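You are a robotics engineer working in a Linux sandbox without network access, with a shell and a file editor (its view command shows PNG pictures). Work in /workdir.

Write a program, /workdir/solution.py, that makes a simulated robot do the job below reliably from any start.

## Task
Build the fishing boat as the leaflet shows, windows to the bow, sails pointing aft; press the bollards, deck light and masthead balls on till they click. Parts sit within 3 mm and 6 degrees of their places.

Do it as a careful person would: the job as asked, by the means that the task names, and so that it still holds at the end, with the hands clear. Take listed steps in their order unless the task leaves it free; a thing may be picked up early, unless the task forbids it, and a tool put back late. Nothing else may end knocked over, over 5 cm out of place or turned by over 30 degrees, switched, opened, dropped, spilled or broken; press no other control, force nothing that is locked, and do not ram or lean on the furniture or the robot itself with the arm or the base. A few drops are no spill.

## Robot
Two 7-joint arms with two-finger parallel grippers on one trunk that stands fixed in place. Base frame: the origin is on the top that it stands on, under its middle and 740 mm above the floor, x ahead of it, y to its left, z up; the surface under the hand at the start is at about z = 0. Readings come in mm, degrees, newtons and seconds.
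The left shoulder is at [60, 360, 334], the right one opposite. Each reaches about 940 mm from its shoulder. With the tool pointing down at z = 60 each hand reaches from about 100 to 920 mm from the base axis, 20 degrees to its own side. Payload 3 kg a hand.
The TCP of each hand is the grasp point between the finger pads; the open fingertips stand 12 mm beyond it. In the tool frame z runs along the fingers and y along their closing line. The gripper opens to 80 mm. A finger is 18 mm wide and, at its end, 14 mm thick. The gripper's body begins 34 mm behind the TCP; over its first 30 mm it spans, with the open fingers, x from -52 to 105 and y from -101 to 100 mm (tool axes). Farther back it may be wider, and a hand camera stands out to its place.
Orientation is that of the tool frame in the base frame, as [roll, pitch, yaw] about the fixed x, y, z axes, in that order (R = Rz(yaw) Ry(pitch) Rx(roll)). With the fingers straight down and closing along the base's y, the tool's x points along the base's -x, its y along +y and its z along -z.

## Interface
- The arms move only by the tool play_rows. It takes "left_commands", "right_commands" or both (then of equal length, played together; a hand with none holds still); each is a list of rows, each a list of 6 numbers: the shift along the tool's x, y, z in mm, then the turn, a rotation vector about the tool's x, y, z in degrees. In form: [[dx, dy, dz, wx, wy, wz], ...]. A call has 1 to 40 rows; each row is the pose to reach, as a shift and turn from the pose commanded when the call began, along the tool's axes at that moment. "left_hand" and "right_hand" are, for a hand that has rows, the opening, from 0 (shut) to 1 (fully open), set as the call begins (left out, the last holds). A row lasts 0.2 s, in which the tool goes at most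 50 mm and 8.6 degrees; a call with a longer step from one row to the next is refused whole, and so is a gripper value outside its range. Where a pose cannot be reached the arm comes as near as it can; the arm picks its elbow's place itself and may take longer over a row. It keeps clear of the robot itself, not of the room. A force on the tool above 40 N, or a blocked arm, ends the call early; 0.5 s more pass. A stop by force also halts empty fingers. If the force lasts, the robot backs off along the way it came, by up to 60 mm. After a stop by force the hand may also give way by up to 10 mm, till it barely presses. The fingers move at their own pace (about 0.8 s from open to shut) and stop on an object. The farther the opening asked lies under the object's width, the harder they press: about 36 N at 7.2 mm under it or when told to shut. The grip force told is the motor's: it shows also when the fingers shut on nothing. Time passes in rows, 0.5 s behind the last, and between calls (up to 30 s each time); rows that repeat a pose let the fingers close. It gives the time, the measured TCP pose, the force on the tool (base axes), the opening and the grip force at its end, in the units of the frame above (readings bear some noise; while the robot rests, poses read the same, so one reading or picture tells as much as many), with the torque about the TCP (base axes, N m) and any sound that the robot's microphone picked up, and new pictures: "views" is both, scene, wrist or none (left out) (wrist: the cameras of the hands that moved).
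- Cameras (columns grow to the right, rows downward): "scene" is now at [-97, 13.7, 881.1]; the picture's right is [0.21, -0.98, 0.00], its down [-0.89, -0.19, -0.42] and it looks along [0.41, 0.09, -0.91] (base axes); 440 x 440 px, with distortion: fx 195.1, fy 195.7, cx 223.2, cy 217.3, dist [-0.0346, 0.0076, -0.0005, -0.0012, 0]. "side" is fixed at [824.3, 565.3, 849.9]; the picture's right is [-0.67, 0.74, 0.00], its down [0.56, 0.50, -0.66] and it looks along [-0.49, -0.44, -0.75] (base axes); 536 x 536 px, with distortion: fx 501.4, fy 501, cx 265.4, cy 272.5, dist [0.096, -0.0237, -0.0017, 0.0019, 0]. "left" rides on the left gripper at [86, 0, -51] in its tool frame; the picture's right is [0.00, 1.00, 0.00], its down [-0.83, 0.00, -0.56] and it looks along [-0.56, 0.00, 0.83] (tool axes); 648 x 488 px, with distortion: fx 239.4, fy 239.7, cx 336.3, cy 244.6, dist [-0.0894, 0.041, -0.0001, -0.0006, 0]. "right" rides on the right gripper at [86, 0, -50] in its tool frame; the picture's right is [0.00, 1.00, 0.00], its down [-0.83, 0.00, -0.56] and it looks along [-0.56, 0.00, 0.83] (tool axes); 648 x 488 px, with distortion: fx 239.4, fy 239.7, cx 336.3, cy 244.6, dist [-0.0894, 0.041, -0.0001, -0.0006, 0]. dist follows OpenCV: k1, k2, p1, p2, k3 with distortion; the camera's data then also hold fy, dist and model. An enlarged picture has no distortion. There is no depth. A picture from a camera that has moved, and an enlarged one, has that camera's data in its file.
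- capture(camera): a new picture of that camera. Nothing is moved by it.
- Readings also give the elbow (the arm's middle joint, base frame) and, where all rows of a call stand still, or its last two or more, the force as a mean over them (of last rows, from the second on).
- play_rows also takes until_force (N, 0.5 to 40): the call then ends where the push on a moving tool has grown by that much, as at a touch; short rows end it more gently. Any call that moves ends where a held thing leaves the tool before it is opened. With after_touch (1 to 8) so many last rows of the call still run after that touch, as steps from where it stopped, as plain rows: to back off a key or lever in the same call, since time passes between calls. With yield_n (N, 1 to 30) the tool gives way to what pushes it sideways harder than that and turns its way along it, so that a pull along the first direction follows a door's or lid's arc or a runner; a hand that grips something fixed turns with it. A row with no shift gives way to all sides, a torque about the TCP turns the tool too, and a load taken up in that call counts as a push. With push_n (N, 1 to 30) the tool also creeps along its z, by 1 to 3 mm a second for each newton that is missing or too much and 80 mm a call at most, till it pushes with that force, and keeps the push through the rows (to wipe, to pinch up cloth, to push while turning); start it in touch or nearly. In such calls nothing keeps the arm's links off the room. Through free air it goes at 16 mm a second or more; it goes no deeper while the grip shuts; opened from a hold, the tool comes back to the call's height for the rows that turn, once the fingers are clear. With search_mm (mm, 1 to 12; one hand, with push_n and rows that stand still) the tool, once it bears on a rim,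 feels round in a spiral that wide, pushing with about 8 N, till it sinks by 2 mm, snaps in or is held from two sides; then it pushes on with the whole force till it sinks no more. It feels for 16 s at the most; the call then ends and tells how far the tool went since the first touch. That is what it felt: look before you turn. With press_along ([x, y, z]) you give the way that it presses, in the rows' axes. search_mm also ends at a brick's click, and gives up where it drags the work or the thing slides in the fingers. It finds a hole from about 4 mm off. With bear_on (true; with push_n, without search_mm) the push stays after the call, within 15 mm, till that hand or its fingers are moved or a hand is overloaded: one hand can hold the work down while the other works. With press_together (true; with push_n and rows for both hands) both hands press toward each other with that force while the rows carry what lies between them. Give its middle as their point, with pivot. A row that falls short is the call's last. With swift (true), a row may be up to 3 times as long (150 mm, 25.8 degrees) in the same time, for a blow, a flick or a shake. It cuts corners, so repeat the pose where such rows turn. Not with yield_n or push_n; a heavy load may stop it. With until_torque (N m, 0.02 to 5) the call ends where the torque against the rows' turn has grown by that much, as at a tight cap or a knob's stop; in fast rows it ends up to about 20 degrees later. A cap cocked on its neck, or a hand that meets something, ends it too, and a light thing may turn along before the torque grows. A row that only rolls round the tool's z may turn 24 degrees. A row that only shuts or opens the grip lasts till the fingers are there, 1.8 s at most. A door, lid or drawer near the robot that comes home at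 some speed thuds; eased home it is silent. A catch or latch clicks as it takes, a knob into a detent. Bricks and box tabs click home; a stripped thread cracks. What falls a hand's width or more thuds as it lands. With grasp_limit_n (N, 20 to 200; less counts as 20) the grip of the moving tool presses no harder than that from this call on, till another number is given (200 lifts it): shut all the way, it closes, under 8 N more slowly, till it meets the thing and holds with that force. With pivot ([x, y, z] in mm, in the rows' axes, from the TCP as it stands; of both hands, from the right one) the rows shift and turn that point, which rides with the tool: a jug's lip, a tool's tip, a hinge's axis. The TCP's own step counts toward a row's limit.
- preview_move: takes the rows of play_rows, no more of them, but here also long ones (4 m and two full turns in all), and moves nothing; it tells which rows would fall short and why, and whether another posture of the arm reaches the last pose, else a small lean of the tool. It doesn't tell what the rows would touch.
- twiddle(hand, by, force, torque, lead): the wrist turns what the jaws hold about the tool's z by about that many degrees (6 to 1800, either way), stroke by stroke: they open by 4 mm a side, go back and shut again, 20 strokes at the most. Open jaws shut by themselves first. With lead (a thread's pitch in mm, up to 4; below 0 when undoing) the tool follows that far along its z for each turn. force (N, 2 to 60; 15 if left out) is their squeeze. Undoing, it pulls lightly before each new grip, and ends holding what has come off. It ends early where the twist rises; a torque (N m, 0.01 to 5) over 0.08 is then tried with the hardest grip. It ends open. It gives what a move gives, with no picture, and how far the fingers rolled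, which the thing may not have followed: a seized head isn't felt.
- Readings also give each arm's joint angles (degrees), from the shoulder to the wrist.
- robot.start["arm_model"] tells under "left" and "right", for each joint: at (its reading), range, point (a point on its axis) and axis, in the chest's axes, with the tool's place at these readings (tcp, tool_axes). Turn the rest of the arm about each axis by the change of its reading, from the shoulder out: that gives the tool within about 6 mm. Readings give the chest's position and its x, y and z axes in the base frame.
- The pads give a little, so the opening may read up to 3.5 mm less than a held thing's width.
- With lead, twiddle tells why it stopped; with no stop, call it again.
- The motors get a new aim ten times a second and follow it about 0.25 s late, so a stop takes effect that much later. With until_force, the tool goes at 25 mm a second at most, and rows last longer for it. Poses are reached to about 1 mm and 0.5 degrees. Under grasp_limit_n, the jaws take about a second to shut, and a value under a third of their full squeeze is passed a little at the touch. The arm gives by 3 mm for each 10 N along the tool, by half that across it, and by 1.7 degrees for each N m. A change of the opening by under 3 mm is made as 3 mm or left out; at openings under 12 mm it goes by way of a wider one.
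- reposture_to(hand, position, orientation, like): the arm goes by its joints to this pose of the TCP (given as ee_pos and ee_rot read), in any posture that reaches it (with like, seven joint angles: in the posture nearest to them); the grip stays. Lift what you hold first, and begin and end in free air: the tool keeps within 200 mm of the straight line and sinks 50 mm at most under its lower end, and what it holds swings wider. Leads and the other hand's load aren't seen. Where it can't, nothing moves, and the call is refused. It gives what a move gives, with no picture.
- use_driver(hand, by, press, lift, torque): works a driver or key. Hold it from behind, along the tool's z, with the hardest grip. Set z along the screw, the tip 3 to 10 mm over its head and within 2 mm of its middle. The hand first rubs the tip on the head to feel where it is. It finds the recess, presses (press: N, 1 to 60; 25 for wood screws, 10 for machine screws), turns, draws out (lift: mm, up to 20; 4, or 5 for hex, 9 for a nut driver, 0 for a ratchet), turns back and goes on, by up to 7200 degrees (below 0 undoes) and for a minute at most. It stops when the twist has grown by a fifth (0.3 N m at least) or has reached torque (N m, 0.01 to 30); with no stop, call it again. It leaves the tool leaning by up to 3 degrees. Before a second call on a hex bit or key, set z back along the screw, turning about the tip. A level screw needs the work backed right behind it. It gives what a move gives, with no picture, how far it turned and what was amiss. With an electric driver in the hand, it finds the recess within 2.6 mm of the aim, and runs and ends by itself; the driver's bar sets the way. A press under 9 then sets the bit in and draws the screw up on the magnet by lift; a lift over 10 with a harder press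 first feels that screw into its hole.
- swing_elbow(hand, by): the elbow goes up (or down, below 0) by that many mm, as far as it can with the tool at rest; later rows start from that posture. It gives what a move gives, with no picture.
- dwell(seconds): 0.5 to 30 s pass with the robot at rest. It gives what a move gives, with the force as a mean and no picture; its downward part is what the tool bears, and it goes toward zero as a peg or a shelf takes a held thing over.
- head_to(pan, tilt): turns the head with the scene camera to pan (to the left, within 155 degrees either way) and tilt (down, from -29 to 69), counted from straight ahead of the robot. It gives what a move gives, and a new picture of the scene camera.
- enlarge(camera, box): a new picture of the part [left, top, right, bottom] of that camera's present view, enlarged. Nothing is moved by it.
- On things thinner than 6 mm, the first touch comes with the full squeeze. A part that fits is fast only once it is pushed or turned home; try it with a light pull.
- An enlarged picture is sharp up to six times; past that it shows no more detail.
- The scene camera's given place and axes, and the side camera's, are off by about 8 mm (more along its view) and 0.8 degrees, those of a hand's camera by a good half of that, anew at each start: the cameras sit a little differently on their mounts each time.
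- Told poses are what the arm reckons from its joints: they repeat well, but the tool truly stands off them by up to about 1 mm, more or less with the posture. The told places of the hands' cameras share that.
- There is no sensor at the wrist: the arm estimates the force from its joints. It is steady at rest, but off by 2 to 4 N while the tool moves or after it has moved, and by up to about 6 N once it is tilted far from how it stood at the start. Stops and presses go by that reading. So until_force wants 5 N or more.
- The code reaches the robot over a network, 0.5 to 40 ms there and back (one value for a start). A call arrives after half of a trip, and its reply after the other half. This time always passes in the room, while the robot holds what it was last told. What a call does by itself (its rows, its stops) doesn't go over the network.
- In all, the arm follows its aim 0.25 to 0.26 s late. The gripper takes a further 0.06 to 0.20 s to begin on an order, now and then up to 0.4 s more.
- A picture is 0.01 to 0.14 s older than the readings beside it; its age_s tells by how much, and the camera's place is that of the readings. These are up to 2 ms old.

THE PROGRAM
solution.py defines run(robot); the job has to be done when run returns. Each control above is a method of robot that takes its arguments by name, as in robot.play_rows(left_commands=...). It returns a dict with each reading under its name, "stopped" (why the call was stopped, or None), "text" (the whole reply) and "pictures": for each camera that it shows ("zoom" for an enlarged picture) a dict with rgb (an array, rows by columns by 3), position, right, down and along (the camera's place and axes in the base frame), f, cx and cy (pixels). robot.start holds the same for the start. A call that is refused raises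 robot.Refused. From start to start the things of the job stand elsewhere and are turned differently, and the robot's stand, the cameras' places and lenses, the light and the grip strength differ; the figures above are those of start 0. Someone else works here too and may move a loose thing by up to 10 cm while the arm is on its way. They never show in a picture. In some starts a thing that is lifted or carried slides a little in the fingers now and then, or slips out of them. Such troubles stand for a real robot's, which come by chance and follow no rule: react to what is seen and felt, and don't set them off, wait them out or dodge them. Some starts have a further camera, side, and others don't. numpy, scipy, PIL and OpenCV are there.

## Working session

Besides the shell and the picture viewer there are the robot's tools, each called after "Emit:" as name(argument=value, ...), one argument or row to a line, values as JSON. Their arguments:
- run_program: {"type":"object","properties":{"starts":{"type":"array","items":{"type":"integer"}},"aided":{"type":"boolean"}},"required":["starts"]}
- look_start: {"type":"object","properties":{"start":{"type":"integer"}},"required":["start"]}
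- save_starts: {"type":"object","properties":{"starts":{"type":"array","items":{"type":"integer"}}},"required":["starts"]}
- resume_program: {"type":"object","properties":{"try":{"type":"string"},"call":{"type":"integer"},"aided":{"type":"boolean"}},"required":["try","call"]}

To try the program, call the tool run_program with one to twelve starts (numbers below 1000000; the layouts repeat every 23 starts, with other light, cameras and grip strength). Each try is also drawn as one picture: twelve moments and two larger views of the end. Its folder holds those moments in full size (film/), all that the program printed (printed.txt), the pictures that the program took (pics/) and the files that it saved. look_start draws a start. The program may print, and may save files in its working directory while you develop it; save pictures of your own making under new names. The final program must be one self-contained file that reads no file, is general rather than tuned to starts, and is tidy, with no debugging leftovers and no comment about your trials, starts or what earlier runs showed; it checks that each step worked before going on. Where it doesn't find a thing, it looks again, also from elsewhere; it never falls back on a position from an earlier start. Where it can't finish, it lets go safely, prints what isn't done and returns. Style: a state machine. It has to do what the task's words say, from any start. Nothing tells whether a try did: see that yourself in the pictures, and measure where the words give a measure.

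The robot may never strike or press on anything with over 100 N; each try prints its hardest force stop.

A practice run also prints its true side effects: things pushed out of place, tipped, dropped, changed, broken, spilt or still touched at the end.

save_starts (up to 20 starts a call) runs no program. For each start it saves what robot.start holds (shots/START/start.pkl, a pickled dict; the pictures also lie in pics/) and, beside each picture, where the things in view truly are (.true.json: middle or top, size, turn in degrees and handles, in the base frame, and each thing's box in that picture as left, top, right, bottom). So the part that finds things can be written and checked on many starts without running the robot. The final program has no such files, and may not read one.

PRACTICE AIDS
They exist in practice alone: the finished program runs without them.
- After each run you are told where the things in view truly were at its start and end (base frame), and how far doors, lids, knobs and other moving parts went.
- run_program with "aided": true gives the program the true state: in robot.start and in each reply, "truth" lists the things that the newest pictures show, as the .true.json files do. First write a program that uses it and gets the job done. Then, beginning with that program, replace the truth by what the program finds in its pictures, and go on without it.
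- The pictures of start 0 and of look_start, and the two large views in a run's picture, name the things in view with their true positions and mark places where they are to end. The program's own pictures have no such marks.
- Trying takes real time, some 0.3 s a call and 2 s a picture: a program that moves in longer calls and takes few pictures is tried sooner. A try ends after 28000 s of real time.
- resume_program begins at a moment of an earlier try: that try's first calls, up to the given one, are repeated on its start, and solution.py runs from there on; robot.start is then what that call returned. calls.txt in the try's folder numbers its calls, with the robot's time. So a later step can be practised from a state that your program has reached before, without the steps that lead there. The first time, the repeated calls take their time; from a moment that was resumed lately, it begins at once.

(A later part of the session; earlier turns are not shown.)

Emit:
run_program(
  starts=[1010,1011,1012,1013,1014,1015,1016,1017,1018,1019,1020,1021],
)

```text
start 1010: the program ran to its end; ended at 814 s after 670 calls; force stops 0; side effects: none; picture: runs/045_start1010/film.png
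truly, at the start (base frame, mm): boat hull middle [285.0, -11.0, 68.0], turned -90.0 degrees; deckhouse middle [324.0, -380.0, 13.0], turned 140.0 degrees; wheelhouse middle [155.0, -133.0, 16.0], turned -6.0 degrees; cabin roof middle [188.0, -298.0, 8.0], turned -132.0 degrees; red side lamp middle [182.0, 188.0, 9.0], turned 84.0 degrees; green side lamp middle [254.0, 422.0, 9.0], turned 134.0 degrees; smokestack middle [377.0, -106.0, 23.0], turned -129.0 degrees; teal fish load middle [459.0, 52.0, 12.0], turned -166.0 degrees; orange fish load middle [605.0, -228.0, 12.0], turned -40.0 degrees; winch drum middle [310.0, -244.0, 11.0], turned -105.0 degrees; mast middle [390.0, 233.0, 82.0], turned -117.0 degrees; orange sail middle [345.0, 297.0, 54.0], turned -117.0 degrees; mast middle [460.0, 366.0, 82.0], turned -117.0 degrees; white sail middle [393.0, 390.0, 48.0], turned -117.0 degrees; mast collar middle [206.0, 262.0, 8.0], turned 87.0 degrees; deck light middle [195.0, -187.0, 8.0], turned 57.0 degrees
truly, at the end (base frame, mm): boat hull middle [285.0, -11.0, 68.0], turned -90.0 degrees; deckhouse middle [284.0, 57.0, 75.0], turned -90.0 degrees; wheelhouse middle [284.0, 33.0, 104.0], turned -90.0 degrees; cabin roof middle [284.0, 33.0, 128.0], turned 90.0 degrees; red side lamp middle [305.0, 33.0, 137.0], turned 98.0 degrees; green side lamp middle [264.0, 33.0, 137.0], turned -166.0 degrees; smokestack middle [284.0, 80.0, 111.0], turned -134.0 degrees; teal fish load middle [285.0, -23.0, 74.0], turned 90.0 degrees; orange fish load middle [285.0, -61.0, 74.0], turned -90.0 degrees; winch drum middle [285.0, -150.0, 73.0], turned -120.0 degrees; mast middle [285.0, -110.0, 132.0], turned -137.0 degrees; orange sail middle [284.0, -75.0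, 143.0], turned -88.0 degrees; mast middle [284.0, 127.0, 132.0], turned -108.0 degrees; white sail middle [284.0, 151.0, 134.0], turned -88.0 degrees; mast collar middle [285.0, -112.0, 94.0], turned 42.0 degrees; deck light middle [284.0, 33.0, 139.0], turned 14.0 degrees

start 1011: the program ran to its end; ended at 1112 s after 818 calls; force stops 0; side effects: none; picture: runs/045_start1011/film.png
truly, at the start (base frame, mm): boat hull middle [170.0, -77.0, 68.0], turned -74.0 degrees; deckhouse middle [252.0, -377.0, 13.0], turned 10.0 degrees; wheelhouse middle [102.0, -562.0, 16.0], turned -66.0 degrees; cabin roof middle [422.0, -417.0, 8.0], turned -26.0 degrees; red side lamp middle [307.0, -107.0, 9.0], turned 53.0 degrees; green side lamp middle [379.0, 32.0, 9.0], turned 27.0 degrees; smokestack middle [314.0, -500.0, 23.0], turned -139.0 degrees; teal fish load middle [461.0, -294.0, 12.0], turned -94.0 degrees; orange fish load middle [531.0, -365.0, 12.0], turned 147.0 degrees; winch drum middle [367.0, -12.0, 11.0], turned 152.0 degrees; mast middle [456.0, 174.0, 82.0], turned -94.0 degrees; orange sail middle [389.0, 214.0, 54.0], turned -94.0 degrees; mast middle [466.0, 323.0, 82.0], turned -94.0 degrees; white sail middle [396.0, 318.0, 48.0], turned -94.0 degrees; deck light middle [235.0, -533.0, 8.0], turned 133.0 degrees; bollard middle [396.0, -116.0, 9.0], turned -80.0 degrees
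truly, at the end (base frame, mm): boat hull middle [170.0, -39.0, 68.0], turned -74.0 degrees; deckhouse middle [152.0, 25.0, 75.0], turned -74.0 degrees; wheelhouse middle [158.0, 3.0, 104.0], turned -74.0 degrees; cabin roof middle [159.0, 3.0, 128.0], turned 106.0 degrees; red side lamp middle [179.0, 9.0, 137.0], turned 39.0 degrees; green side lamp middle [139.0, -2.0, 137.0], turned 42.0 degrees; smokestack middle [145.0, 48.0, 111.0], turned -78.0 degrees; teal fish load middle [173.0, -51.0, 74.0], turned 106.0 degrees; orange fish load middle [184.0, -88.0, 74.0], turned -74.0 degrees; winch drum middle [209.0, -173.0, 73.0], turned 123.0 degrees; mast middle [198.0, -135.0, 132.0], turned 161.0 degrees; orange sail middle [189.0, -101.0, 143.0], turned -74.0 degrees; mast middle [132.0, 93.0, 132.0], turned 28.0 degrees; white sail middle [125.0, 116.0, 134.0], turned -73.0 degrees; mast collar middle [199.0, -136.0, 94.0], turned 56.0 degrees; deck light middle [158.0, 3.0, 139.0], turned 16.0 degrees

start 1012: the program ran to its end; ended at 736 s after 575 calls; force stops 0; side effects: none; picture: runs/045_start1012/film.png
truly, at the start (base frame, mm): boat hull middle [285.0, 39.0, 68.0], turned -90.0 degrees; deckhouse middle [132.0, -169.0, 13.0], turned -37.0 degrees; wheelhouse middle [432.0, -172.0, 16.0], turned -67.0 degrees; cabin roof middle [278.0, -305.0, 8.0], turned -59.0 degrees; red side lamp middle [362.0, 593.0, 9.0], turned -5.0 degrees; green side lamp middle [371.0, 528.0, 9.0], turned -174.0 degrees; smokestack middle [400.0, -322.0, 23.0], turned 97.0 degrees; teal fish load middle [105.0, -67.0, 12.0], turned -122.0 degrees; orange fish load middle [537.0, -184.0, 12.0], turned 130.0 degrees; winch drum middle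 [486.0, 61.0, 11.0], turned 165.0 degrees; mast middle [474.0, 205.0, 82.0], turned -88.0 degrees; orange sail middle [403.0, 239.0, 54.0], turned -88.0 degrees; mast middle [469.0, 355.0, 82.0], turned -88.0 degrees; white sail middle [399.0, 342.0, 48.0], turned -88.0 degrees; mast collar middle [390.0, 415.0, 8.0], turned -80.0 degrees; deck light middle [410.0, -95.0, 8.0], turned 17.0 degrees
truly, at the end (base frame, mm): boat hull middle [285.0, 39.0, 68.0], turned -90.0 degrees; deckhouse middle [132.0, -169.0, 13.0], turned -37.0 degrees; wheelhouse middle [432.0, -172.0, 16.0], turned -67.0 degrees; cabin roof middle [278.0, -305.0, 8.0], turned -59.0 degrees; red side lamp middle [362.0, 593.0, 9.0], turned -5.0 degrees; green side lamp middle [371.0, 528.0, 9.0], turned -174.0 degrees; smokestack middle [400.0, -322.0, 23.0], turned 97.0 degrees; teal fish load middle [105.0, -67.0, 12.0], turned -122.0 degrees; orange fish load middle [537.0, -184.0, 12.0], turned 130.0 degrees; winch drum middle [314.0, -101.0, 11.0], turned -101.0 degrees; mast middle [474.0, 205.0, 82.0], turned -88.0 degrees; orange sail middle [403.0, 239.0, 54.0], turned -88.0 degrees; mast middle [469.0, 355.0, 82.0], turned -88.0 degrees; white sail middle [399.0, 342.0, 48.0], turned -88.0 degrees; mast collar middle [390.0, 415.0, 8.0], turned -80.0 degrees; deck light middle [410.0, -95.0, 8.0], turned 17.0 degrees
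Not done: winch drum, port bollard, starboard bollard, orange fish load, teal fish load, deckhouse, smokestack, wheelhouse, cabin roof, deck light, red side lamp, green side lamp, fore mast, aft mast, mast collar, orange sail, white sail, fore masthead ball, aft masthead ball (a part is nowhere to be seen).

start 1013: the program ran to its end; ended at 756 s after 627 calls; force stops 0; side effects: none; picture: runs/045_start1013/film.png
truly, at the start (base frame, mm): boat hull middle [330.0, 69.0, 68.0], turned 89.0 degrees; deckhouse middle [82.0, -149.0, 13.0], turned 102.0 degrees; wheelhouse middle [243.0, -348.0, 16.0], turned 153.0 degrees; cabin roof middle [130.0, 91.0, 8.0], turned -104.0 degrees; red side lamp middle [494.0, 340.0, 9.0], turned 6.0 degrees; green side lamp middle [539.0, 441.0, 9.0], turned -77.0 degrees; smokestack middle [441.0, -44.0, 23.0], turned -34.0 degrees; teal fish load middle [455.0, -293.0, 12.0], turned 68.0 degrees; orange fish load middle [494.0, 33.0, 12.0], turned 107.0 degrees; winch drum middle [375.0, -221.0, 11.0], turned 99.0 degrees; mast middle [436.0, 346.0, 82.0], turned -89.0 degrees; orange sail middle [366.0, 381.0, 54.0], turned -89.0 degrees; mast middle [434.0, 496.0, 82.0], turned -89.0 degrees; white sail middle [364.0, 485.0, 48.0], turned -89.0 degrees; mast collar middle [472.0, 247.0, 8.0], turned 25.0 degrees; deck light middle [445.0, -214.0, 8.0], turned -63.0 degrees
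truly, at the end (base frame, mm): boat hull middle [330.0, 68.0, 68.0], turned 89.0 degrees; deckhouse middle [329.0, 0.0, 75.0], turned -91.0 degrees; wheelhouse middle [330.0, 25.0, 104.0], turned 89.0 degrees; cabin roof middle [329.0, 25.0, 128.0], turned 92.0 degrees; red side lamp middle [309.0, 24.0, 137.0], turned -37.0 degrees; green side lamp middle [350.0, 25.0, 137.0], turned -152.0 degrees; smokestack middle [329.0, -22.0, 111.0], turned -1.0 degrees; teal fish load middle [330.0, 80.0, 74.0], turned 89.0 degrees; orange fish load middle [331.0, 118.0, 74.0], turned -90.0 degrees; winch drum middle [332.0, 208.0, 73.0], turned 82.0 degrees; mast middle [332.0, 168.0, 132.0], turned -105.0 degrees; orange sail middle [332.0, 132.0, 143.0], turned 89.0 degrees; mast middle [328.0, -69.0, 132.0], turned -151.0 degrees; white sail middle [328.0, -93.0, 133.0], turned 89.0 degrees; mast collar middle [332.0, 170.0, 94.0], turned 25.0 degrees; deck light middle [329.0, 24.0, 139.0], turned 29.0 degrees

start 1014: the program ran to its end; ended at 853 s after 665 calls; force stops 0; side effects: none; picture: runs/045_start1014/film.png
truly, at the start (base frame, mm): boat hull middle [282.0, 99.0, 68.0], turned -88.0 degrees; deckhouse middle [138.0, -198.0, 13.0], turned 69.0 degrees; wheelhouse middle [261.0, -379.0, 16.0], turned -7.0 degrees; cabin roof middle [148.0, -36.0, 8.0], turned 168.0 degrees; red side lamp middle [265.0, 487.0, 9.0], turned 96.0 degrees; green side lamp middle [289.0, 374.0, 9.0], turned -94.0 degrees; smokestack middle [506.0, -252.0, 23.0], turned 171.0 degrees; teal fish load middle [247.0, -154.0, 12.0], turned -38.0 degrees; orange fish load middle [393.0, -53.0, 12.0], turned -159.0 degrees; winch drum middle [414.0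, 94.0, 11.0], turned -105.0 degrees; mast middle [430.0, 359.0, 82.0], turned -92.0 degrees; orange sail middle [361.0, 397.0, 54.0], turned -92.0 degrees; mast middle [435.0, 509.0, 82.0], turned -92.0 degrees; white sail middle [365.0, 501.0, 48.0], turned -92.0 degrees; mast collar middle [215.0, 336.0, 8.0], turned 19.0 degrees; deck light middle [245.0, -223.0, 8.0], turned 83.0 degrees
truly, at the end (base frame, mm): boat hull middle [282.0, 100.0, 68.0], turned -88.0 degrees; deckhouse middle [278.0, 166.0, 75.0], turned -88.0 degrees; wheelhouse middle [280.0, 144.0, 104.0], turned -87.0 degrees; cabin roof middle [279.0, 144.0, 128.0], turned 93.0 degrees; red side lamp middle [300.0, 145.0, 137.0], turned 68.0 degrees; green side lamp middle [259.0, 143.0, 137.0], turned -121.0 degrees; smokestack middle [278.0, 191.0, 111.0], turned -127.0 degrees; teal fish load middle [281.0, 88.0, 74.0], turned -88.0 degrees; orange fish load middle [284.0, 49.0, 74.0], turned 92.0 degrees; winch drum middle [287.0, -40.0, 73.0], turned -163.0 degrees; mast middle [286.0, 1.0, 132.0], turned -117.0 degrees; orange sail middle [286.0, 36.0, 143.0], turned -88.0 degrees; mast middle [276.0, 236.0, 132.0], turned -148.0 degrees; white sail middle [275.0, 260.0, 134.0], turned -87.0 degrees; mast collar middle [286.0, -1.0, 94.0], turned -9.0 degrees; deck light middle [280.0, 144.0, 140.0], turned 2.0 degrees

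start 1015: the program ran to its end; ended at 1005 s after 731 calls; force stops 0; side effects: none; picture: runs/045_start1015/film.png
truly, at the start (base frame, mm): boat hull middle [288.0, 55.0, 68.0], turned -90.0 degrees; deckhouse middle [217.0, -316.0, 13.0], turned 109.0 degrees; wheelhouse middle [456.0, -49.0, 16.0], turned 26.0 degrees; cabin roof middle [95.0, -175.0, 8.0], turned -119.0 degrees; red side lamp middle [429.0, 352.0, 9.0], turned 16.0 degrees; green side lamp middle [176.0, 403.0, 9.0], turned -78.0 degrees; smokestack middle [450.0, -247.0, 23.0], turned 58.0 degrees; teal fish load middle [429.0, -143.0, 12.0], turned -3.0 degrees; orange fish load middle [408.0, 70.0, 12.0], turned 96.0 degrees; winch drum middle [278.0, -207.0, 11.0], turned -127.0 degrees; mast middle [363.0, 430.0, 82.0], turned -66.0 degrees; orange sail middle [284.0, 434.0, 54.0], turned -66.0 degrees; mast middle [301.0, 567.0, 82.0], turned -66.0 degrees; white sail middle [242.0, 528.0, 48.0], turned -66.0 degrees; mast collar middle [491.0, 255.0, 8.0], turned -74.0 degrees; deck light middle [81.0, 43.0, 8.0], turned -80.0 degrees
truly, at the end (base frame, mm): boat hull middle [288.0, 55.0, 68.0], turned -90.0 degrees; deckhouse middle [287.0, 121.0, 75.0], turned -89.0 degrees; wheelhouse middle [288.0, 99.0, 104.0], turned 91.0 degrees; cabin roof middle [287.0, 99.0, 128.0], turned -89.0 degrees; red side lamp middle [308.0, 99.0, 137.0], turned -73.0 degrees; green side lamp middle [267.0, 99.0, 137.0], turned -18.0 degrees; smokestack middle [287.0, 145.0, 111.0], turned 119.0 degrees; teal fish load middle [287.0, 42.0, 74.0], turned 91.0 degrees; orange fish load middle [287.0, 5.0, 74.0], turned 91.0 degrees; winch drum middle [289.0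, -85.0, 73.0], turned 159.0 degrees; mast middle [289.0, -45.0, 132.0], turned -120.0 degrees; orange sail middle [287.0, -9.0, 143.0], turned -88.0 degrees; mast middle [287.0, 192.0, 132.0], turned -145.0 degrees; white sail middle [286.0, 216.0, 133.0], turned -89.0 degrees; mast collar middle [288.0, -46.0, 94.0], turned -88.0 degrees; deck light middle [287.0, 99.0, 139.0], turned 101.0 degrees

start 1016: the program ran to its end; ended at 975 s after 738 calls; force stops 0; side effects: none; picture: runs/045_start1016/film.png
truly, at the start (base frame, mm): boat hull middle [223.0, 17.0, 68.0], turned -103.0 degrees; deckhouse middle [260.0, -296.0, 13.0], turned -148.0 degrees; wheelhouse middle [18.0, -147.0, 16.0], turned -131.0 degrees; cabin roof middle [421.0, -183.0, 8.0], turned -1.0 degrees; red side lamp middle [169.0, 243.0, 9.0], turned -1.0 degrees; green side lamp middle [288.0, 237.0, 9.0], turned 96.0 degrees; smokestack middle [374.0, -10.0, 23.0], turned 39.0 degrees; teal fish load middle [250.0, -388.0, 12.0], turned 104.0 degrees; orange fish load middle [494.0, -175.0, 12.0], turned 157.0 degrees; winch drum middle [398.0, -259.0, 11.0], turned -18.0 degrees; mast middle [448.0, 264.0, 82.0], turned -94.0 degrees; orange sail middle [380.0, 304.0, 54.0], turned -94.0 degrees; mast middle [458.0, 413.0, 82.0], turned -94.0 degrees; white sail middle [388.0, 408.0, 48.0], turned -94.0 degrees; mast collar middle [236.0, 397.0, 8.0], turned -71.0 degrees; deck light middle [166.0, -383.0, 8.0], turned -143.0 degrees
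truly, at the end (base frame, mm): boat hull middle [223.0, 18.0, 68.0], turned -104.0 degrees; deckhouse middle [239.0, 84.0, 75.0], turned -104.0 degrees; wheelhouse middle [233.0, 61.0, 104.0], turned -104.0 degrees; cabin roof middle [234.0, 61.0, 128.0], turned 77.0 degrees; red side lamp middle [254.0, 55.0, 137.0], turned -159.0 degrees; green side lamp middle [214.0, 65.0, 137.0], turned 23.0 degrees; smokestack middle [244.0, 106.0, 111.0], turned 41.0 degrees; teal fish load middle [221.0, 7.0, 74.0], turned 76.0 degrees; orange fish load middle [212.0, -31.0, 74.0], turned -103.0 degrees; winch drum middle [190.0, -118.0, 73.0], turned -106.0 degrees; mast middle [199.0, -78.0, 132.0], turned 14.0 degrees; orange sail middle [207.0, -44.0, 143.0], turned -103.0 degrees; mast middle [255.0, 152.0, 132.0], turned -147.0 degrees; white sail middle [262.0, 175.0, 133.0], turned -106.0 degrees; mast collar middle [199.0, -80.0, 94.0], turned -124.0 degrees; deck light middle [233.0, 60.0, 140.0], turned -122.0 degrees

start 1017: the program ran to its end; ended at 1012 s after 774 calls; force stops 0; side effects: none; picture: runs/045_start1017/film.png
truly, at the start (base frame, mm): boat hull middle [304.0, 110.0, 68.0], turned -93.0 degrees; deckhouse middle [130.0, -29.0, 13.0], turned -3.0 degrees; wheelhouse middle [405.0, -197.0, 16.0], turned -21.0 degrees; cabin roof middle [419.0, -394.0, 8.0], turned 33.0 degrees; red side lamp middle [644.0, 331.0, 9.0], turned 0.0 degrees; green side lamp middle [198.0, 187.0, 9.0], turned -30.0 degrees; smokestack middle [506.0, -307.0, 23.0], turned 29.0 degrees; teal fish load middle [420.0, 49.0, 12.0], turned -123.0 degrees; orange fish load middle [131.0, -169.0, 12.0], turned 93.0 degrees; winch drum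 middle [148.0, 84.0, 11.0], turned 167.0 degrees; mast middle [363.0, 383.0, 82.0], turned -94.0 degrees; orange sail middle [295.0, 424.0, 54.0], turned -94.0 degrees; mast middle [373.0, 533.0, 82.0], turned -94.0 degrees; white sail middle [303.0, 528.0, 48.0], turned -94.0 degrees; mast collar middle [521.0, 353.0, 8.0], turned 143.0 degrees; deck light middle [270.0, -122.0, 8.0], turned 99.0 degrees
truly, at the end (base frame, mm): boat hull middle [304.0, 110.0, 68.0], turned -93.0 degrees; deckhouse middle [308.0, 178.0, 75.0], turned 87.0 degrees; wheelhouse middle [307.0, 154.0, 104.0], turned -93.0 degrees; cabin roof middle [307.0, 154.0, 128.0], turned 87.0 degrees; red side lamp middle [327.0, 153.0, 137.0], turned -93.0 degrees; green side lamp middle [286.0, 155.0, 137.0], turned -48.0 degrees; smokestack middle [309.0, 201.0, 111.0], turned 69.0 degrees; teal fish load middle [304.0, 99.0, 74.0], turned -93.0 degrees; orange fish load middle [302.0, 60.0, 74.0], turned -93.0 degrees; winch drum middle [297.0, -29.0, 73.0], turned -156.0 degrees; mast middle [300.0, 11.0, 132.0], turned -156.0 degrees; orange sail middle [301.0, 46.0, 143.0], turned -92.0 degrees; mast middle [311.0, 248.0, 132.0], turned -107.0 degrees; white sail middle [313.0, 272.0, 133.0], turned -93.0 degrees; mast collar middle [300.0, 9.0, 94.0], turned 125.0 degrees; deck light middle [306.0, 154.0, 139.0], turned 11.0 degrees

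start 1018: the program ran to its end; ended at 916 s after 756 calls; force stops 2, the hardest at 60 N; side effects: none; picture: runs/045_start1018/film.png
truly, at the start (base frame, mm): boat hull middle [287.0, 90.0, 68.0], turned -90.0 degrees; deckhouse middle [254.0, -197.0, 13.0], turned 1.0 degrees; wheelhouse middle [412.0, -202.0, 16.0], turned 171.0 degrees; cabin roof middle [46.0, -187.0, 8.0], turned -123.0 degrees; red side lamp middle [456.0, 266.0, 9.0], turned 133.0 degrees; green side lamp middle [190.0, 363.0, 9.0], turned 37.0 degrees; smokestack middle [461.0, -358.0, 23.0], turned -77.0 degrees; teal fish load middle [151.0, -91.0, 12.0], turned -122.0 degrees; orange fish load middle [479.0, -227.0, 12.0], turned -25.0 degrees; winch drum middle [161.0, 6.0, 11.0], turned 101.0 degrees; mast middle [442.0, 375.0, 82.0], turned -97.0 degrees; orange sail middle [377.0, 419.0, 54.0], turned -97.0 degrees; mast middle [460.0, 524.0, 82.0], turned -97.0 degrees; white sail middle [390.0, 522.0, 48.0], turned -97.0 degrees; mast collar middle [298.0, 448.0, 8.0], turned 40.0 degrees; deck light middle [259.0, -399.0, 8.0], turned -132.0 degrees
truly, at the end (base frame, mm): boat hull middle [287.0, 90.0, 68.0], turned -90.0 degrees; deckhouse middle [287.0, 157.0, 75.0], turned 91.0 degrees; wheelhouse middle [287.0, 134.0, 104.0], turned -90.0 degrees; cabin roof middle [287.0, 134.0, 128.0], turned -91.0 degrees; red side lamp middle [308.0, 134.0, 137.0], turned 177.0 degrees; green side lamp middle [267.0, 135.0, 137.0], turned 56.0 degrees; smokestack middle [287.0, 181.0, 111.0], turned 169.0 degrees; teal fish load middle [288.0, 79.0, 74.0], turned -90.0 degrees; orange fish load middle [288.0, 40.0, 74.0], turned -90.0 degrees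; winch drum middle [288.0, -50.0, 73.0], turned 117.0 degrees; mast middle [288.0, -10.0, 132.0], turned -151.0 degrees; orange sail middle [288.0, 25.0, 143.0], turned -90.0 degrees; mast middle [286.0, 226.0, 132.0], turned -152.0 degrees; white sail middle [285.0, 250.0, 134.0], turned -88.0 degrees; mast collar middle [288.0, -12.0, 94.0], turned 145.0 degrees; deck light middle [287.0, 134.0, 139.0], turned 15.0 degrees

start 1019: the program ran to its end; ended at 860 s after 680 calls; force stops 0; side effects: none; picture: runs/045_start1019/film.png
truly, at the start (base frame, mm): boat hull middle [285.0, 39.0, 68.0], turned -90.0 degrees; deckhouse middle [149.0, -214.0, 13.0], turned 20.0 degrees; wheelhouse middle [97.0, -18.0, 16.0], turned 168.0 degrees; cabin roof middle [283.0, -199.0, 8.0], turned 127.0 degrees; red side lamp middle [172.0, 104.0, 9.0], turned 11.0 degrees; green side lamp middle [156.0, 272.0, 9.0], turned -146.0 degrees; smokestack middle [379.0, -442.0, 23.0], turned -139.0 degrees; teal fish load middle [463.0, -261.0, 12.0], turned -27.0 degrees; orange fish load middle [345.0, -301.0, 12.0], turned 32.0 degrees; winch drum middle [287.0, -291.0, 11.0], turned -14.0 degrees; mast middle [317.0, 334.0, 82.0], turned -104.0 degrees; orange sail middle [257.0, 386.0, 54.0], turned -104.0 degrees; mast middle [352.0, 480.0, 82.0], turned -104.0 degrees; white sail middle [282.0, 487.0, 48.0], turned -104.0 degrees; mast collar middle [534.0, 451.0, 8.0], turned 109.0 degrees; deck light middle [412.0, -13.0, 8.0], turned 101.0 degrees
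truly, at the end (base frame, mm): boat hull middle [285.0, 39.0, 68.0], turned -90.0 degrees; deckhouse middle [285.0, 107.0, 75.0], turned -90.0 degrees; wheelhouse middle [285.0, 83.0, 104.0], turned -91.0 degrees; cabin roof middle [285.0, 84.0, 128.0], turned -92.0 degrees; red side lamp middle [305.0, 83.0, 137.0], turned 10.0 degrees; green side lamp middle [264.0, 84.0, 137.0], turned -90.0 degrees; smokestack middle [285.0, 131.0, 111.0], turned -65.0 degrees; teal fish load middle [285.0, 28.0, 74.0], turned 90.0 degrees; orange fish load middle [285.0, -10.0, 74.0], turned -90.0 degrees; winch drum middle [285.0, -100.0, 73.0], turned 52.0 degrees; mast middle [286.0, -60.0, 132.0], turned 151.0 degrees; orange sail middle [286.0, -24.0, 143.0], turned -91.0 degrees; mast middle [285.0, 177.0, 132.0], turned -169.0 degrees; white sail middle [284.0, 202.0, 133.0], turned -88.0 degrees; mast collar middle [285.0, -61.0, 94.0], turned 19.0 degrees; deck light middle [285.0, 83.0, 139.0], turned 15.0 degrees

start 1020: the program ran to its end; ended at 953 s after 702 calls; force stops 0; side effects: none; picture: runs/045_start1020/film.png
truly, at the start (base frame, mm): boat hull middle [274.0, 70.0, 68.0], turned -87.0 degrees; deckhouse middle [309.0, -411.0, 13.0], turned 129.0 degrees; wheelhouse middle [72.0, -192.0, 16.0], turned 157.0 degrees; cabin roof middle [477.0, -67.0, 8.0], turned -123.0 degrees; red side lamp middle [498.0, 372.0, 9.0], turned 109.0 degrees; green side lamp middle [284.0, 375.0, 9.0], turned -95.0 degrees; smokestack middle [449.0, -243.0, 23.0], turned -73.0 degrees; teal fish load middle [165.0, 25.0, 12.0], turned 133.0 degrees; orange fish load middle [476.0, 117.0, 12.0], turned 156.0 degrees; winch drum middle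 [311.0, -288.0, 11.0], turned -143.0 degrees; mast middle [415.0, 360.0, 82.0], turned -90.0 degrees; orange sail middle [345.0, 396.0, 54.0], turned -90.0 degrees; mast middle [415.0, 510.0, 82.0], turned -90.0 degrees; white sail middle [345.0, 500.0, 48.0], turned -90.0 degrees; deck light middle [468.0, -327.0, 8.0], turned 87.0 degrees; bollard middle [377.0, 86.0, 9.0], turned -150.0 degrees
truly, at the end (base frame, mm): boat hull middle [274.0, 70.0, 68.0], turned -87.0 degrees; deckhouse middle [270.0, 136.0, 75.0], turned -87.0 degrees; wheelhouse middle [272.0, 114.0, 104.0], turned -87.0 degrees; cabin roof middle [272.0, 114.0, 128.0], turned -87.0 degrees; red side lamp middle [292.0, 115.0, 137.0], turned 127.0 degrees; green side lamp middle [251.0, 112.0, 137.0], turned -122.0 degrees; smokestack middle [270.0, 160.0, 111.0], turned 5.0 degrees; teal fish load middle [274.0, 57.0, 74.0], turned 93.0 degrees; orange fish load middle [276.0, 20.0, 74.0], turned -86.0 degrees; winch drum middle [281.0, -70.0, 73.0], turned 160.0 degrees; mast middle [279.0, -30.0, 132.0], turned 155.0 degrees; orange sail middle [277.0, 6.0, 143.0], turned -87.0 degrees; mast middle [268.0, 206.0, 132.0], turned -163.0 degrees; white sail middle [266.0, 230.0, 134.0], turned -87.0 degrees; mast collar middle [279.0, -31.0, 94.0], turned 114.0 degrees; deck light middle [272.0, 113.0, 139.0], turned 3.0 degrees

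start 1021: the program ran to its end; ended at 941 s after 717 calls; force stops 0; side effects: none; picture: runs/045_start1021/film.png
truly, at the start (base frame, mm): boat hull middle [272.0, 96.0, 68.0], turned -88.0 degrees; deckhouse middle [323.0, -319.0, 13.0], turned 134.0 degrees; wheelhouse middle [41.0, -188.0, 16.0], turned -138.0 degrees; cabin roof middle [280.0, -149.0, 8.0], turned 18.0 degrees; red side lamp middle [514.0, 158.0, 9.0], turned -64.0 degrees; green side lamp middle [265.0, 398.0, 9.0], turned -100.0 degrees; smokestack middle [375.0, -156.0, 23.0], turned 108.0 degrees; teal fish load middle [465.0, -163.0, 12.0], turned 118.0 degrees; orange fish load middle [563.0, -292.0, 12.0], turned 23.0 degrees; winch drum middle [144.0, -209.0, 11.0], turned 142.0 degrees; mast middle [415.0, 346.0, 82.0], turned -88.0 degrees; orange sail middle [343.0, 379.0, 54.0], turned -88.0 degrees; mast middle [408.0, 496.0, 82.0], turned -88.0 degrees; white sail middle [339.0, 483.0, 48.0], turned -88.0 degrees; mast collar middle [171.0, 357.0, 8.0], turned -156.0 degrees; deck light middle [465.0, 156.0, 8.0], turned 172.0 degrees
truly, at the end (base frame, mm): boat hull middle [272.0, 96.0, 68.0], turned -88.0 degrees; deckhouse middle [270.0, 164.0, 75.0], turned -88.0 degrees; wheelhouse middle [271.0, 140.0, 104.0], turned -88.0 degrees; cabin roof middle [270.0, 140.0, 128.0], turned 92.0 degrees; red side lamp middle [290.0, 140.0, 137.0], turned -77.0 degrees; green side lamp middle [249.0, 139.0, 137.0], turned -47.0 degrees; smokestack middle [269.0, 187.0, 111.0], turned 157.0 degrees; teal fish load middle [273.0, 84.0, 74.0], turned 90.0 degrees; orange fish load middle [274.0, 46.0, 74.0], turned 92.0 degrees; winch drum middle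 [276.0, -43.0, 73.0], turned -136.0 degrees; mast middle [276.0, -3.0, 132.0], turned -90.0 degrees; orange sail middle [275.0, 33.0, 143.0], turned -89.0 degrees; mast middle [268.0, 234.0, 132.0], turned -131.0 degrees; white sail middle [267.0, 258.0, 133.0], turned -88.0 degrees; mast collar middle [276.0, -5.0, 94.0], turned -67.0 degrees; deck light middle [270.0, 140.0, 139.0], turned 3.0 degrees
```

```bash
cd /workdir && cp solution.py bak/solution_045.py && ls runs/045_start1012 && ls runs/045_start1012/pics | wc -l && cut -c1-150 runs/045_start1012/calls.txt | sed -n 60,135p
```

```text
calls.txt
film
film.png
pics
printed.txt
solution.py
588
60 114.2 s capture
61 114.3 s enlarge
62 116.7 s play_rows
63 116.7 s enlarge
64 118.7 s play_rows
65 118.8 s enlarge
66 119.8 s play_rows
67 121.8 s play_rows
68 123.3 s reposture_to
69 124.0 s play_rows
70 125.9 s reposture_to
71 125.9 s capture
72 126.2 s enlarge
73 128.2 s reposture_to
74 128.3 s capture
75 128.8 s enlarge
76 130.5 s reposture_to
77 130.5 s capture
78 130.9 s enlarge
79 132.7 s reposture_to
80 132.8 s capture
81 134.3 s reposture_to
82 134.4 s capture
83 134.8 s enlarge
84 136.4 s reposture_to
85 136.4 s capture
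86 138.1 s reposture_to
87 138.1 s capture
88 138.4 s enlarge
89 138.8 s enlarge
90 141.0 s reposture_to
91 141.1 s capture
92 143.1 s reposture_to
93 143.2 s capture
94 143.5 s enlarge
95 145.6 s reposture_to
96 145.7 s capture
97 148.1 s reposture_to
98 148.1 s capture
99 150.2 s reposture_to
100 150.2 s capture
101 150.5 s enlarge
102 152.2 s reposture_to
103 152.3 s capture
104 152.7 s enlarge
105 152.8 s enlarge
106 155.9 s reposture_to
107 155.9 s capture
108 156.2 s enlarge
109 156.5 s enlarge
110 159.7 s reposture_to
111 159.7 s capture
112 162.5 s reposture_to
113 162.5 s capture
114 162.8 s enlarge
115 165.4 s reposture_to
116 165.4 s capture
117 165.8 s enlarge
118 169.2 s reposture_to
119 169.2 s capture
120 169.6 s enlarge
121 171.8 s reposture_to
122 173.0 s reposture_to
123 173.1 s capture
124 175.1 s reposture_to
125 175.1 s capture
126 177.4 s reposture_to
127 177.4 s capture
128 179.3 s reposture_to
129 179.4 s capture
130 182.1 s reposture_to
131 183.6 s reposture_to
132 183.7 s capture
133 186.1 s reposture_to
134 187.8 s reposture_to
135 187.8 s capture
```

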